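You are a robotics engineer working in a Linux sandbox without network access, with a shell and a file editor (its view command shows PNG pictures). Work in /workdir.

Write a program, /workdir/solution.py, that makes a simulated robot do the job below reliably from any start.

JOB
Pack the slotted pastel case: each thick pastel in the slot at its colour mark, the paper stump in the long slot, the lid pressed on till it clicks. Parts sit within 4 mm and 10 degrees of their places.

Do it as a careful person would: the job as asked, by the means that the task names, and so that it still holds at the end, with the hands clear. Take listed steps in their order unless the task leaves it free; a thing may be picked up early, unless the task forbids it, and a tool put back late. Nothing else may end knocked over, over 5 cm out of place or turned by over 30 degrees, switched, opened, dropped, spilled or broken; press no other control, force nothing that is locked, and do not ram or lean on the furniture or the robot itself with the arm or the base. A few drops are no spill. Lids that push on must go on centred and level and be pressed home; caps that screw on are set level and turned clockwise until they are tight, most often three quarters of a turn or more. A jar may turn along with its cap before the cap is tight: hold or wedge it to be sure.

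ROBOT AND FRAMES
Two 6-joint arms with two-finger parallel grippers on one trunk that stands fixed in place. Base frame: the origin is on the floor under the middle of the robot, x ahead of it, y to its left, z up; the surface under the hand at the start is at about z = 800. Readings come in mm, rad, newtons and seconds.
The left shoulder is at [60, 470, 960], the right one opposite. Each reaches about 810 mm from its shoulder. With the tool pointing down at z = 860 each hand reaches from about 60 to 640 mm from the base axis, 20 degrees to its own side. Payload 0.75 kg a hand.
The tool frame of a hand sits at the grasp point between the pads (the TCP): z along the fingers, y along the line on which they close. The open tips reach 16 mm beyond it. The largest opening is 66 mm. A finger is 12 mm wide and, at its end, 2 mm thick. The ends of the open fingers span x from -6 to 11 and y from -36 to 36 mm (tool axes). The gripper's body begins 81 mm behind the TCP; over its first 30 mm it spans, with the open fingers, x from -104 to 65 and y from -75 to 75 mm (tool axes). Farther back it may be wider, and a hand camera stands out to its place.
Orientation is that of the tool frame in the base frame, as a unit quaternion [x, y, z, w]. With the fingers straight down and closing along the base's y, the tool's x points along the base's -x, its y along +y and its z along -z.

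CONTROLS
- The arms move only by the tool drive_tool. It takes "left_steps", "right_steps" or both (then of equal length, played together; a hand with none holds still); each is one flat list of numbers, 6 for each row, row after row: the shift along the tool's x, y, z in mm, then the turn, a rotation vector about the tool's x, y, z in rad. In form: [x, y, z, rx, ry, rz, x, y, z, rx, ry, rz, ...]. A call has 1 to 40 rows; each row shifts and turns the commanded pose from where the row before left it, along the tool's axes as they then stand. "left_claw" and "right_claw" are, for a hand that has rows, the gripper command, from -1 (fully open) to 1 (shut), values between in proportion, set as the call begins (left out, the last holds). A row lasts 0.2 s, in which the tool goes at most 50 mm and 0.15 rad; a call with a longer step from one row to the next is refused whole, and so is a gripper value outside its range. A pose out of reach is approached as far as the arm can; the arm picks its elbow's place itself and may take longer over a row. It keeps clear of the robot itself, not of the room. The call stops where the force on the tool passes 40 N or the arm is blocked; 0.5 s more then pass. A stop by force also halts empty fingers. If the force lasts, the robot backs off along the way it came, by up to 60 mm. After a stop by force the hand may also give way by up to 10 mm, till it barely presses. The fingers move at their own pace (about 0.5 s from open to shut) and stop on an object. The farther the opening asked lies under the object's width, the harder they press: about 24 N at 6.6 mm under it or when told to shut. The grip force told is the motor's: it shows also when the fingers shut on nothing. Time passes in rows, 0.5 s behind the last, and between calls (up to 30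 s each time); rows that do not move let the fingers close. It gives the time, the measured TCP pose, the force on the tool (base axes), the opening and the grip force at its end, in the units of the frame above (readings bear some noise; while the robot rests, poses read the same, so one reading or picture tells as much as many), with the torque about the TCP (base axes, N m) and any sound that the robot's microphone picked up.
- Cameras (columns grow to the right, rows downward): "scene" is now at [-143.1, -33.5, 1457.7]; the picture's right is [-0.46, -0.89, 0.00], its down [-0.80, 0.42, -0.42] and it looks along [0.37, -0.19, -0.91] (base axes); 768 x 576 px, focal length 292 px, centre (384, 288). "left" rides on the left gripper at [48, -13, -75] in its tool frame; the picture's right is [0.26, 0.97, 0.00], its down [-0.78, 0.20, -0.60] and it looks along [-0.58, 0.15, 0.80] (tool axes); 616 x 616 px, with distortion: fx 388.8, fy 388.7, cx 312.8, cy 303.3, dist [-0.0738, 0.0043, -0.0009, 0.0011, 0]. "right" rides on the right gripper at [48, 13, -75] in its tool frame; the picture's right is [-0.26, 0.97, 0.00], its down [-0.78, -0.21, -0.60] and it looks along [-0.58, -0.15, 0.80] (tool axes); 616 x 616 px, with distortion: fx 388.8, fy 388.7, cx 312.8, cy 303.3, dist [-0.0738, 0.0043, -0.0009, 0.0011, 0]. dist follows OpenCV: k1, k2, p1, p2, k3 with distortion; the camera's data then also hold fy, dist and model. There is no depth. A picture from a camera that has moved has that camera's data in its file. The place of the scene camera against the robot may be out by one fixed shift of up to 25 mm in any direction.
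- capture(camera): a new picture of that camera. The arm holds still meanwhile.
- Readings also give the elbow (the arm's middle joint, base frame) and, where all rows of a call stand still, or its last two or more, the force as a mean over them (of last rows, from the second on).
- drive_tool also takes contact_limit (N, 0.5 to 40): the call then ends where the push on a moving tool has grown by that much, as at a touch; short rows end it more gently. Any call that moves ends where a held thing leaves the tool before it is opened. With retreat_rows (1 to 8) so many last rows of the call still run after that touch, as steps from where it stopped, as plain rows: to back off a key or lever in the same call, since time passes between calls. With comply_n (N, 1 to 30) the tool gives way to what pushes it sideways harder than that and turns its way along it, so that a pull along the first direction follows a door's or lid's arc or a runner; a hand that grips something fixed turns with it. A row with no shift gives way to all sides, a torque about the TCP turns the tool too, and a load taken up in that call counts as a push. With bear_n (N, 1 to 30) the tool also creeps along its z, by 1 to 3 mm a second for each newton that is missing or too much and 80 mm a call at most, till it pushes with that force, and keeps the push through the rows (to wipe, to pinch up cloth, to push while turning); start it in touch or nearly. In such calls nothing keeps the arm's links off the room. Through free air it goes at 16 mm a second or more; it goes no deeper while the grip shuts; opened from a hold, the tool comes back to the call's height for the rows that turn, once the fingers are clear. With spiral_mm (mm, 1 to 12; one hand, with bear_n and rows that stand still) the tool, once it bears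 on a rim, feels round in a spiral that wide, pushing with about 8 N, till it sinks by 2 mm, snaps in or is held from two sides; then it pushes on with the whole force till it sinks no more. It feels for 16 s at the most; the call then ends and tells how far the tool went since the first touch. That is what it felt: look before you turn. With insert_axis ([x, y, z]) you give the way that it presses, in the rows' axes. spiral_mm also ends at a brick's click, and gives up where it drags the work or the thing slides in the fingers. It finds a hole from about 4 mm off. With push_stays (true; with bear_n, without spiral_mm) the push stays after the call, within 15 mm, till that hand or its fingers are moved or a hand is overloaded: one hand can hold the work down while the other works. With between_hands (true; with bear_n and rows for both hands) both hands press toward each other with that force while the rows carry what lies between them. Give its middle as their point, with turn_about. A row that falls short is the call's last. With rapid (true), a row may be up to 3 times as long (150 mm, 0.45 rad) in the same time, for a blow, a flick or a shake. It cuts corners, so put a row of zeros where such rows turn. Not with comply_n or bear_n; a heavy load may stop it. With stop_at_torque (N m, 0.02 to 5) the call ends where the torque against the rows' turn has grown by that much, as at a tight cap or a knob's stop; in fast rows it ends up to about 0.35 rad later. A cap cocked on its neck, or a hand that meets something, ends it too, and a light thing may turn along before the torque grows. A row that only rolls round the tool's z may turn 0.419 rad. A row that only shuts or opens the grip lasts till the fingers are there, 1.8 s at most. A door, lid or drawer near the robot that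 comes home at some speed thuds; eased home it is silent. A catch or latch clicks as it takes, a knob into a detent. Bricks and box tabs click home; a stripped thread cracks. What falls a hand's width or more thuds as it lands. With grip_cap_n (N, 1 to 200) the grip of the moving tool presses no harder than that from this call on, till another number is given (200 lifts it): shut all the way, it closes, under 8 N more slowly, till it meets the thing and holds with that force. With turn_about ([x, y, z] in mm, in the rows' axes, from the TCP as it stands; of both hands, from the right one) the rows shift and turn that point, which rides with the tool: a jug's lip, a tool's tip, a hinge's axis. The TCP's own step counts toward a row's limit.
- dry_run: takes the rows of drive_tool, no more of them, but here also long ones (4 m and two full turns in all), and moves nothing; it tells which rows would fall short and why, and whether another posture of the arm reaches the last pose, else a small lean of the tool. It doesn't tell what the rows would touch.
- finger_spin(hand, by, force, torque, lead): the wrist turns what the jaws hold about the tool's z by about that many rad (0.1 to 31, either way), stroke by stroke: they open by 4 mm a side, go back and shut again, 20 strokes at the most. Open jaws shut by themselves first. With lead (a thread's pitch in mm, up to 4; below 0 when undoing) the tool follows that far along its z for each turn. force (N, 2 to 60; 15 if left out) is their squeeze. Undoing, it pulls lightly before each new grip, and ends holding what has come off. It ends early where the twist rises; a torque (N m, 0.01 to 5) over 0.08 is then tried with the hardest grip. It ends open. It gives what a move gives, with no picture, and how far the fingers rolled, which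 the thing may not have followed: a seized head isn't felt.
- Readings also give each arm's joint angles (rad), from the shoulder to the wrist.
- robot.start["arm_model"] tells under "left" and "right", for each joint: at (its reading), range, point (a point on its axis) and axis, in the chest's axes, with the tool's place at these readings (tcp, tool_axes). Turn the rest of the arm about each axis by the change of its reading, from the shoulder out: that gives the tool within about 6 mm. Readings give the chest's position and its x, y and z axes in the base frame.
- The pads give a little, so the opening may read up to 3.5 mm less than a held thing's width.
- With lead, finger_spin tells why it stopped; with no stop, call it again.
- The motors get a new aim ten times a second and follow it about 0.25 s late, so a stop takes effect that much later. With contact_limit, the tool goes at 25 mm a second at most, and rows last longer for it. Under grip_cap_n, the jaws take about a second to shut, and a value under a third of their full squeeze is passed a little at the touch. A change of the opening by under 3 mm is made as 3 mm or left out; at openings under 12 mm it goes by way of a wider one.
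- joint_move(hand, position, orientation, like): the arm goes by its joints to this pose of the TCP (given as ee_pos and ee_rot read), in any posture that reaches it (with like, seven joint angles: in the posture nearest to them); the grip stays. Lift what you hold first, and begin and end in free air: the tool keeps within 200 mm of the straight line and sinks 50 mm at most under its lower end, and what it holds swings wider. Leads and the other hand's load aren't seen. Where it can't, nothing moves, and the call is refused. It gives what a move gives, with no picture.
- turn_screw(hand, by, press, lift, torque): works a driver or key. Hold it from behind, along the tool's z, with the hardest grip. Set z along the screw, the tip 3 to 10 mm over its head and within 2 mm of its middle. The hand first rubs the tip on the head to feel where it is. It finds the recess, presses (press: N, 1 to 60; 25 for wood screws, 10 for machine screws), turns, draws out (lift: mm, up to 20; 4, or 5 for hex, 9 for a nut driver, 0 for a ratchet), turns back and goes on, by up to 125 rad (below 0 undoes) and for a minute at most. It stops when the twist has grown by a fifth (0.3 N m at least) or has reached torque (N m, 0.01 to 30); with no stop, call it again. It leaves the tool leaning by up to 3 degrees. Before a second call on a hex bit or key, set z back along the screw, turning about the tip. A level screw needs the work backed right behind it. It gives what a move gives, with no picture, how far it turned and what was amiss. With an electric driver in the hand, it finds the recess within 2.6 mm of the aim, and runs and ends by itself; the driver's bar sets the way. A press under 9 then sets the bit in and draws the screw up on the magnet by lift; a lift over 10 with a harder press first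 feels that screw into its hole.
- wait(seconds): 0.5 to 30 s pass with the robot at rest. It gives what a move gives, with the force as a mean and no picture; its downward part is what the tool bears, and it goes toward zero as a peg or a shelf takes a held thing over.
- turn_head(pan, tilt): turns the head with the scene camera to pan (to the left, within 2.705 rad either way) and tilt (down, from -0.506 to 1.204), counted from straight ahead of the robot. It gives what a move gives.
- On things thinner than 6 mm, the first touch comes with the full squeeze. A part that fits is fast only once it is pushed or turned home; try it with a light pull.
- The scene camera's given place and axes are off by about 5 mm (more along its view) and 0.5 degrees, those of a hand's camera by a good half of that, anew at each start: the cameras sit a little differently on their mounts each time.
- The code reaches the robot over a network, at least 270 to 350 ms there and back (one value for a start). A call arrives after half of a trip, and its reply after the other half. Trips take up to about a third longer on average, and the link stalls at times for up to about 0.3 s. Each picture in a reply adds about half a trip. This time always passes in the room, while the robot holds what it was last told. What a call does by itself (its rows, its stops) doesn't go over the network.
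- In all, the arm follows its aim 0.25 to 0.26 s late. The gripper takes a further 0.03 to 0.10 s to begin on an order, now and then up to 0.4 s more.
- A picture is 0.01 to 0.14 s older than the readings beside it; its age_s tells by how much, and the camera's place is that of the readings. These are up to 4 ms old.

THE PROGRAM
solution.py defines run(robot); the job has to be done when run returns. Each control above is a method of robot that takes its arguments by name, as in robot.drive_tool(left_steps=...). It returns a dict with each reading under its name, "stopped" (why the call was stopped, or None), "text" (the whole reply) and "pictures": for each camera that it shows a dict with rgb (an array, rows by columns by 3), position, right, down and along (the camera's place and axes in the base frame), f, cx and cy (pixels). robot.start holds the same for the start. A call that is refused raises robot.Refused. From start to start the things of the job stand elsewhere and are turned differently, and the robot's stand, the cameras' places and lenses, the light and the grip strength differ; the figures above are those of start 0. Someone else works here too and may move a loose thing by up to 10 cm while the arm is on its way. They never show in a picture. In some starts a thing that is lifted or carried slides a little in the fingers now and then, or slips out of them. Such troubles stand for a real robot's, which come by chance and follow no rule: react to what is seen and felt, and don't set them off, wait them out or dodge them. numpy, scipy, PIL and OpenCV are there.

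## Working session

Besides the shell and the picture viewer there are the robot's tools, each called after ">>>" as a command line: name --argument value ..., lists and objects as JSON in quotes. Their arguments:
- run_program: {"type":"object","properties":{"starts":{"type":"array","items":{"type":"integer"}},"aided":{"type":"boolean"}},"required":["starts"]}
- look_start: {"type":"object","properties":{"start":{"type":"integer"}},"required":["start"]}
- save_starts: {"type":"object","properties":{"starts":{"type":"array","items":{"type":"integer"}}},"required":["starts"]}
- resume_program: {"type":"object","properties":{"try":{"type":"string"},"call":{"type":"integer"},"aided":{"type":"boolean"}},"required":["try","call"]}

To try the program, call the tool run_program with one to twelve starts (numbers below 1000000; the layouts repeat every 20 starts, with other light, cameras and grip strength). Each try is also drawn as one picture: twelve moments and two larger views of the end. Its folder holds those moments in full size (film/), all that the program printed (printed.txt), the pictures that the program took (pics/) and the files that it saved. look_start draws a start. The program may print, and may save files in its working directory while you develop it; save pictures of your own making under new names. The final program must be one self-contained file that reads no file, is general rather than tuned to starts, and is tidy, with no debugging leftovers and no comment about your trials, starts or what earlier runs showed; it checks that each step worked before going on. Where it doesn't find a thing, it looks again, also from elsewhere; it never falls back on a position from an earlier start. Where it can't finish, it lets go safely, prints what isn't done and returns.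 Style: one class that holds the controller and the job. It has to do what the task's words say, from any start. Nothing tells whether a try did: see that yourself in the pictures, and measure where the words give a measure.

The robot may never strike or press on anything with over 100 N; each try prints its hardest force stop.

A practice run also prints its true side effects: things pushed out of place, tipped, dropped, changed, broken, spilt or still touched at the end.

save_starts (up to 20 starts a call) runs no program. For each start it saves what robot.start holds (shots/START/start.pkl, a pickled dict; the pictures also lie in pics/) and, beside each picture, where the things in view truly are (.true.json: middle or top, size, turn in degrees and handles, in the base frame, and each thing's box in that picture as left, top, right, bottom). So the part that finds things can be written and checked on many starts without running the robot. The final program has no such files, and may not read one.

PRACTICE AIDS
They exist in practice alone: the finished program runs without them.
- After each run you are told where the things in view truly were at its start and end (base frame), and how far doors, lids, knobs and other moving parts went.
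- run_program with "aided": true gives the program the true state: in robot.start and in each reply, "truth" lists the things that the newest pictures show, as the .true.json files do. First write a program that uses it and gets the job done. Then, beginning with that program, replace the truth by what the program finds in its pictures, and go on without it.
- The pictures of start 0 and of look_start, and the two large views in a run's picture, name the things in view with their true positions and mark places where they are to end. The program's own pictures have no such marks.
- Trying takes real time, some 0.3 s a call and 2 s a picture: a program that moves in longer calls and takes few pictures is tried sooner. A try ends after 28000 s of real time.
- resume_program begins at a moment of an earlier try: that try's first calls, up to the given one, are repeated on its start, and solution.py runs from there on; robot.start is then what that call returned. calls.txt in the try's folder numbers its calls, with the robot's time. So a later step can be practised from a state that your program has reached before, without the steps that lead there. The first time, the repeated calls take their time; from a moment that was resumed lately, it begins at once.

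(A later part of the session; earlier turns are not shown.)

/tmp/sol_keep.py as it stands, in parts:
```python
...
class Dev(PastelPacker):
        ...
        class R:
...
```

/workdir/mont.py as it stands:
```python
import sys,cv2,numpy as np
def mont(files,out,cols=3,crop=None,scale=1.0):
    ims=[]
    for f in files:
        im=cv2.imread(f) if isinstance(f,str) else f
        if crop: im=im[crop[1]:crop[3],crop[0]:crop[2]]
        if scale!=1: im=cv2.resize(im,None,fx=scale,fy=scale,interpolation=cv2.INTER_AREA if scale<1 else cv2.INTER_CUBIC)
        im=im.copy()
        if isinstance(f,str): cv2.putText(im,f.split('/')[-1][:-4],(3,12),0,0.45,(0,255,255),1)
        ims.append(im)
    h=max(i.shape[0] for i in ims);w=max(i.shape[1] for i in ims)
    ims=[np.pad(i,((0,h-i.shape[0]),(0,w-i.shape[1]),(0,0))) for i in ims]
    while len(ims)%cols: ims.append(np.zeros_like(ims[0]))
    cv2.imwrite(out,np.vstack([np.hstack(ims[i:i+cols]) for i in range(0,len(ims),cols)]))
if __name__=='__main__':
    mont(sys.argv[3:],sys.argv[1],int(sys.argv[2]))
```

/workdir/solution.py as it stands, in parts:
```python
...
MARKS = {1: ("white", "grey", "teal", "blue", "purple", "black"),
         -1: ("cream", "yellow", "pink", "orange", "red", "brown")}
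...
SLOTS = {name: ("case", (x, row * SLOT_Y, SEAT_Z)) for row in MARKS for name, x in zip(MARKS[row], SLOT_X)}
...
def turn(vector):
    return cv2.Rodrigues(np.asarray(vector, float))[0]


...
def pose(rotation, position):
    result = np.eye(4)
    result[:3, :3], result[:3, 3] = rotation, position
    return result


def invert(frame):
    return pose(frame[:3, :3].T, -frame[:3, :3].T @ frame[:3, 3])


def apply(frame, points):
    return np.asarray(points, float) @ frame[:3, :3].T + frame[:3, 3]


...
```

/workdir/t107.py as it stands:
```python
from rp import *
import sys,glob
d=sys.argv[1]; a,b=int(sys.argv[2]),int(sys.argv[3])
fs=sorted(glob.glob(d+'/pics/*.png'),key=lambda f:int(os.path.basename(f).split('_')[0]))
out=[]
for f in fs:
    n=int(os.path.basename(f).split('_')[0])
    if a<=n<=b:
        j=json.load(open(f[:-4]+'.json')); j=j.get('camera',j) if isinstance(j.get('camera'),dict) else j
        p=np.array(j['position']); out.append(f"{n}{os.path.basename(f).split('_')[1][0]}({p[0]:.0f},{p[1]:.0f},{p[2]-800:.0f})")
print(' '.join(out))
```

View /workdir/pics/top023.png

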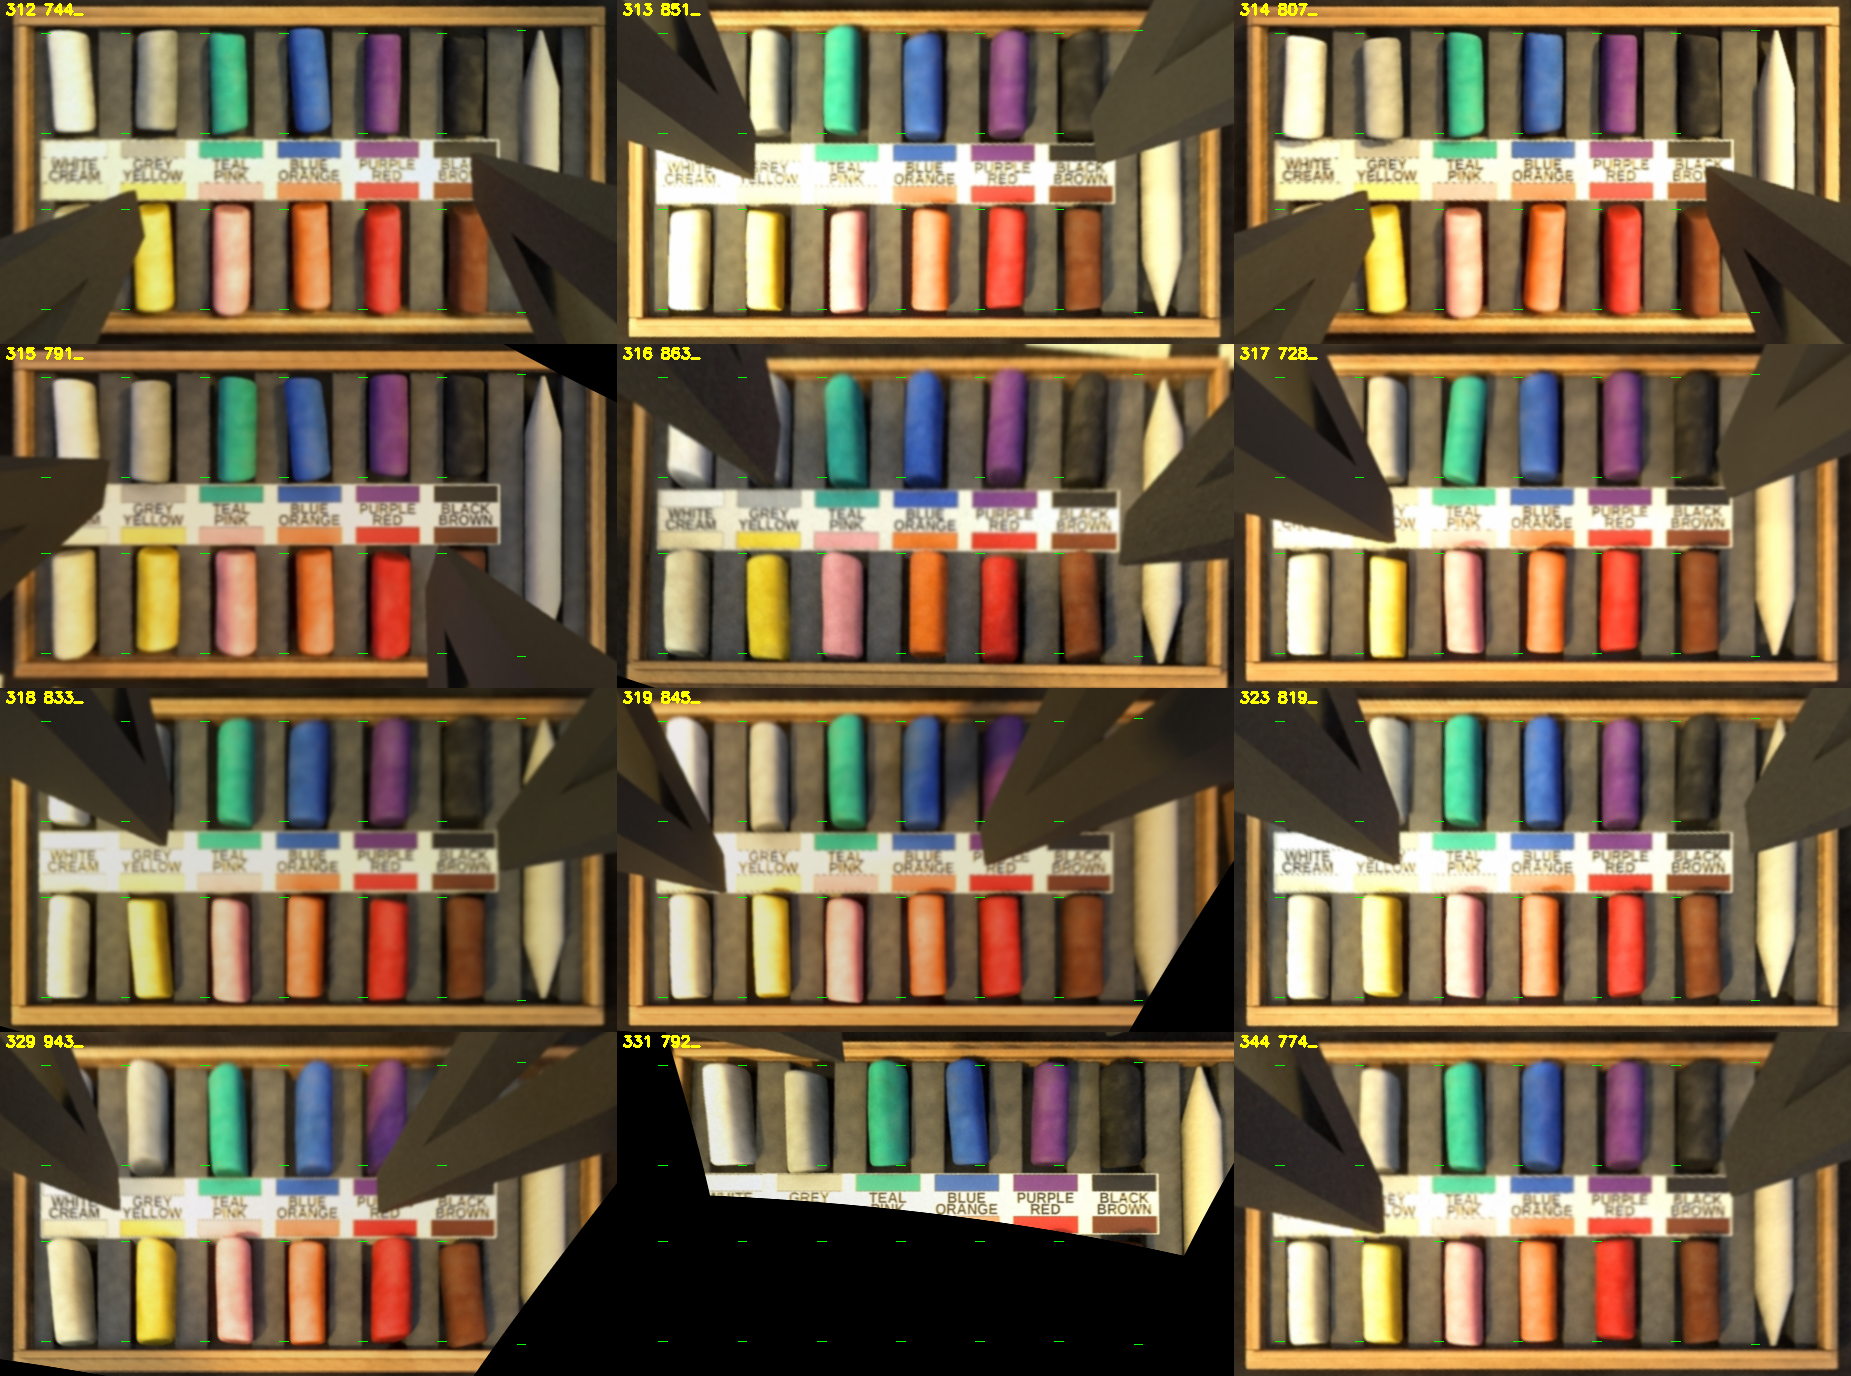

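View /workdir/pics/pale023.png

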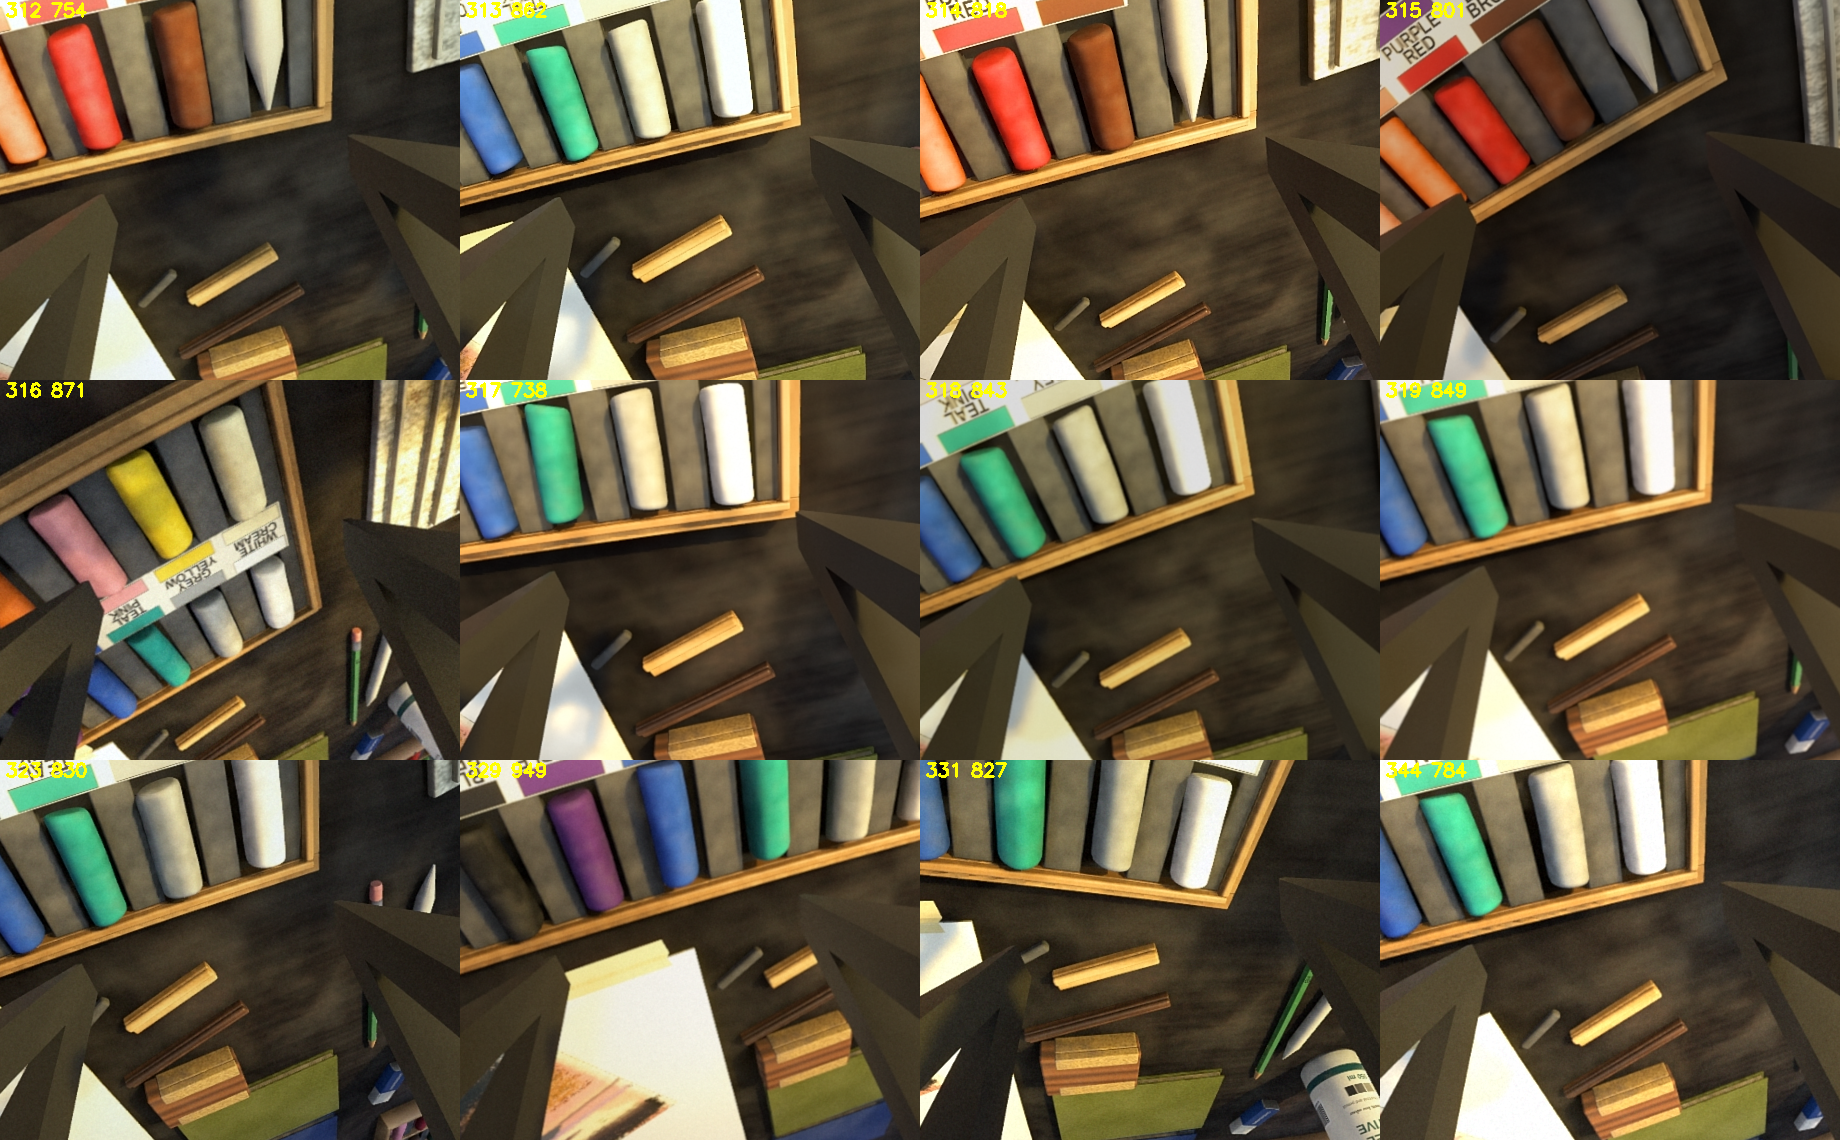

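```bash
cd /workdir && cat > t134.py <<'EOF'
from rp import *
near=MARKS[-1]
D={
300:((388,-211,-90),near,"348 -103 817 1,348 -137 817 -1,348 -175 817 1,349 -211 817 1,347 -246 817 0,348 -281 817 0"),
302:((338,-163,-87),near,"293 -57 817 2,297 -94 817 1,297 -130 817 3,300 -166 817 4,300 -199 817 2,304 -239 818 4"),
303:((492,-133,-93),near,"458 -22 817 -1,455 -57 817 -2,452 -93 817 -2,453 -133 818 -5,451 -169 818 -3,446 -201 818 0"),
304:((463,-160,-97),near,"434 -48 817 -7,431 -84 817 -4,426 -119 817 -8,424 -154 817 -7,419 -189 817 -6,413 -227 818 -3"),
305:((356,-194,-95),near,"328 -83 817 -4,323 -118 817 -5,320 -156 817 -3,318 -193 818 -7,315 -224 817 -5,310 -260 817 -6"),
308:((327,-83,-88),('cream','yellow','orange','red','brown'),"282 24 817 1,283 -14 817 1,287 -85 817 1,289 -123 818 2,289 -156 818 2"),
309:((532,-115,-92),near,"493 -6 817 -4,494 -41 817 -2,491 -75 817 -3,492 -112 817 0,492 -151 817 -2,489 -184 818 1"),
310:((381,-108,-97),near,"357 5 817 -8,352 -33 817 -10,345 -69 817 -7,342 -103 817 -7,338 -140 817 -6,331 -176 818 -7"),
311:((488,-161,-98),near,"464 -50 817 -7,459 -85 817 -9,454 -120 817 -8,449 -154 817 -8,444 -190 817 -8,438 -226 817 -8"),
312:((403,-105,84),('grey','teal','blue','purple','black','stump'),"355 -170 817 -6,359 -138 817 176,361 -101 817 -1,367 -68 817 -7,371 -30 817 173,413 1 817 -6"),
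313:((438,-205,-93),near,"404 -95 817 -4,402 -130 817 -3,399 -168 817 177,398 -206 818 -3,398 -241 818 -5,395 -276 818 -2"),
314:((487,-195,86),('teal','blue','purple'),"444 -228 817 -3,446 -192 817 -5,450 -157 817 -5"),
317:((372,-154,-98),near,"347 -42 817 -8,341 -78 817 -8,338 -113 817 -5,333 -151 818 -9,330 -184 818 -9,324 -220 818 -7"),
319:((474,-155,-95),near,"444 -44 817 -4,441 -82 817 -3,436 -115 817 -5,435 -153 817 -4,431 -187 817 -3,427 -224 818 -6"),
323:((491,-133,-93),('red','brown'),"451 -170 818 -3,448 -204 818 0"),
329:((534,-107,-93),near[2:],"496 -71 818 -2,494 -104 817 -2,494 -143 818 -3,489 -176 818 3"),
331:((488,-161,-98),near,"462 -48 817 -7,457 -84 817 -5,454 -122 817 -9,447 -154 817 -8,445 -192 818 -9,439 -228 818 -3"),
344:((462,-161,-97),near,"434 -50 817 -6,431 -84 817 -6,426 -121 817 -6,423 -155 817 -7,420 -190 817 -6,413 -229 818 -5")}
n=0
for k,((x,y,a),names,s) in D.items():
    M=invert(pose(turn(np.radians(a)*Z),[x,y,800])); R=np.array([r.split() for r in s.split(',')],float); n+=len(R)
    o=apply(M,R[:,:3])-[SLOTS[m][1] for m in names]; d=np.linalg.norm(o,axis=1); t=abs((R[:,3]-a)%180-90)
    print(k,'worst %.1f mm'%d.max(),names[d.argmax()],o[d.argmax()],'%.0f deg'%t.max())
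print(n)
EOF
python t134.py; python t107.py runs/023_start319 850 920; sed -n 825,852p runs/023_start319/calls.txt | tr '\n' ';'; cmp solution.py final_v17.py && cmp solution.py runs/023_start344/solution.py && echo same
```

```text
300 worst 2.0 mm brown [-2.  0.  0.] 1 deg
302 worst 3.1 mm brown [2.1 2.1 1. ] 2 deg
303 worst 3.1 mm brown [-1.7 -2.4  1. ] 3 deg
304 worst 2.5 mm cream [ 0.4 -2.4  0. ] 4 deg
305 worst 3.3 mm orange [2.3 2.1 1. ] 2 deg
308 worst 2.9 mm red [2.6 0.6 1. ] 1 deg
309 worst 3.5 mm pink [-2.5 -2.4  0. ] 3 deg
310 worst 2.7 mm cream [-1.2  2.4  0. ] 3 deg
311 worst 1.6 mm cream [1.4 0.8 0. ] 1 deg
312 worst 3.0 mm purple [-3.  -0.3  0. ] 5 deg
313 worst 3.3 mm orange [3.1 0.1 1. ] 2 deg
314 worst 1.1 mm blue [0.1 1.1 0. ] 1 deg
317 worst 2.8 mm orange [2.5 1.  1. ] 3 deg
319 worst 2.3 mm yellow [2.2 0.8 0. ] 2 deg
323 worst 3.8 mm red [3. 2. 1.] 3 deg
329 worst 3.0 mm red [2.  1.9 1. ] 6 deg
331 worst 2.3 mm pink [2.1 0.9 0. ] 5 deg
344 worst 2.8 mm red [-2.1  1.8  0. ] 2 deg
98
851r(480,-158,182) 853r(483,-238,185) 855r(370,-427,248) 857r(457,-201,243) 859r(415,-501,222) 862r(414,-500,147) 864r(416,-500,139) 870r(414,-500,150) 872r(457,-200,155) 874l(322,29,205) 876r(456,-200,142) 894r(456,-201,147) 897l(321,30,205) 899r(456,-201,142)
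825 1510.2 s drive_tool;826 1512.0 s drive_tool;827 1513.9 s drive_tool;828 1515.8 s drive_tool;829 1517.6 s drive_tool;830 1519.5 s drive_tool;831 1521.3 s drive_tool;832 1523.2 s drive_tool;833 1525.1 s drive_tool;834 1526.4 s drive_tool;835 1528.1 s drive_tool;836 1528.4 s capture;837 1530.3 s drive_tool;838 1531.8 s drive_tool;839 1532.1 s capture;840 1534.5 s drive_tool;841 1534.8 s capture;842 1536.6 s drive_tool;843 1538.7 s drive_tool;844 1540.5 s drive_tool;845 1542.4 s drive_tool;846 1544.3 s drive_tool;847 1546.1 s drive_tool;848 1547.6 s drive_tool;849 1549.9 s drive_tool;850 1552.0 s drive_tool;851 1555.9 s drive_tool;852 1560.7 s drive_tool;same
```

View /workdir/runs/023_start319/film.png

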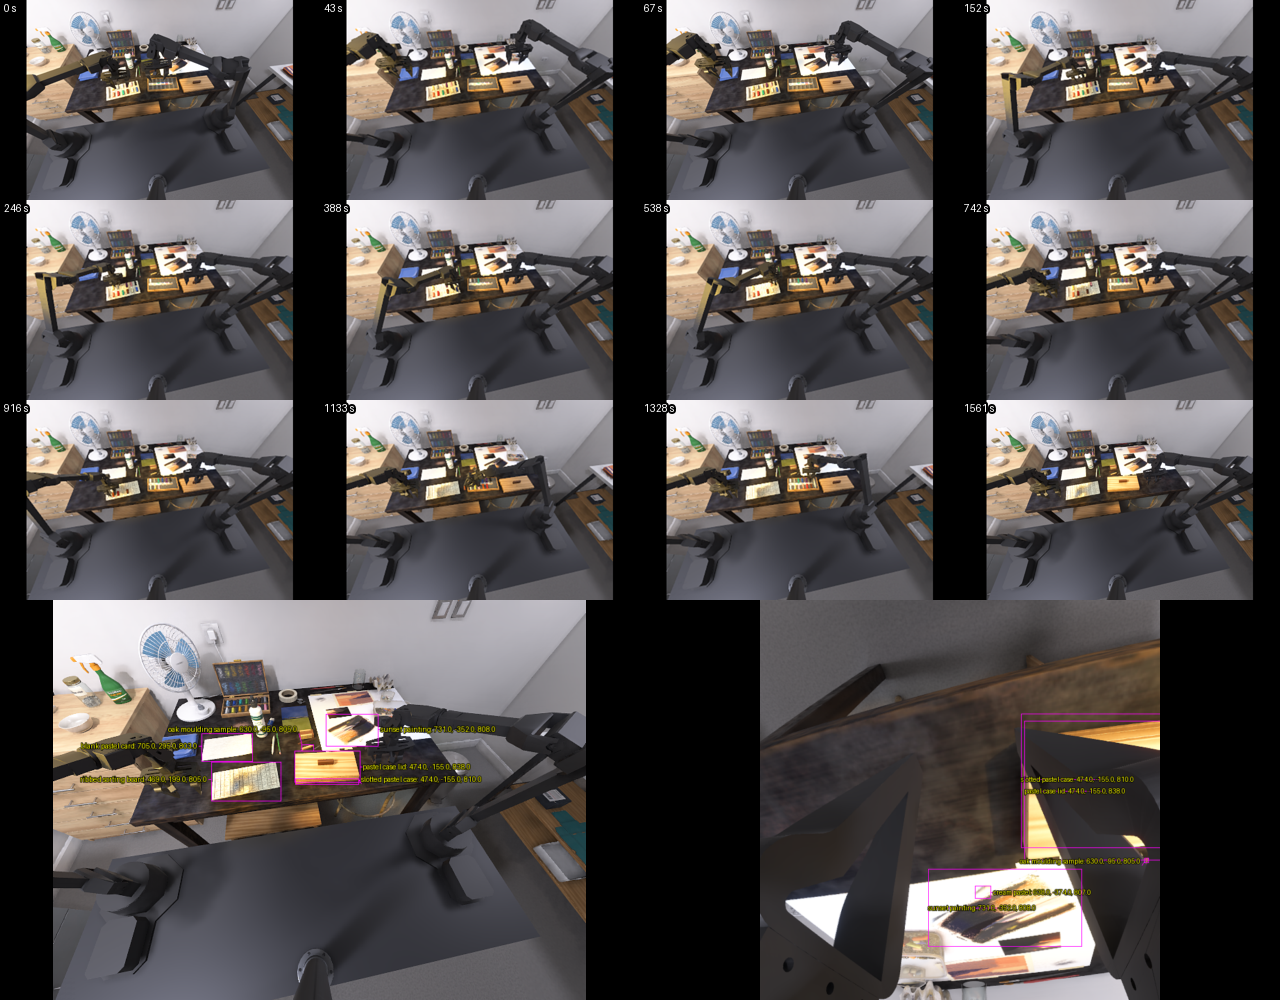

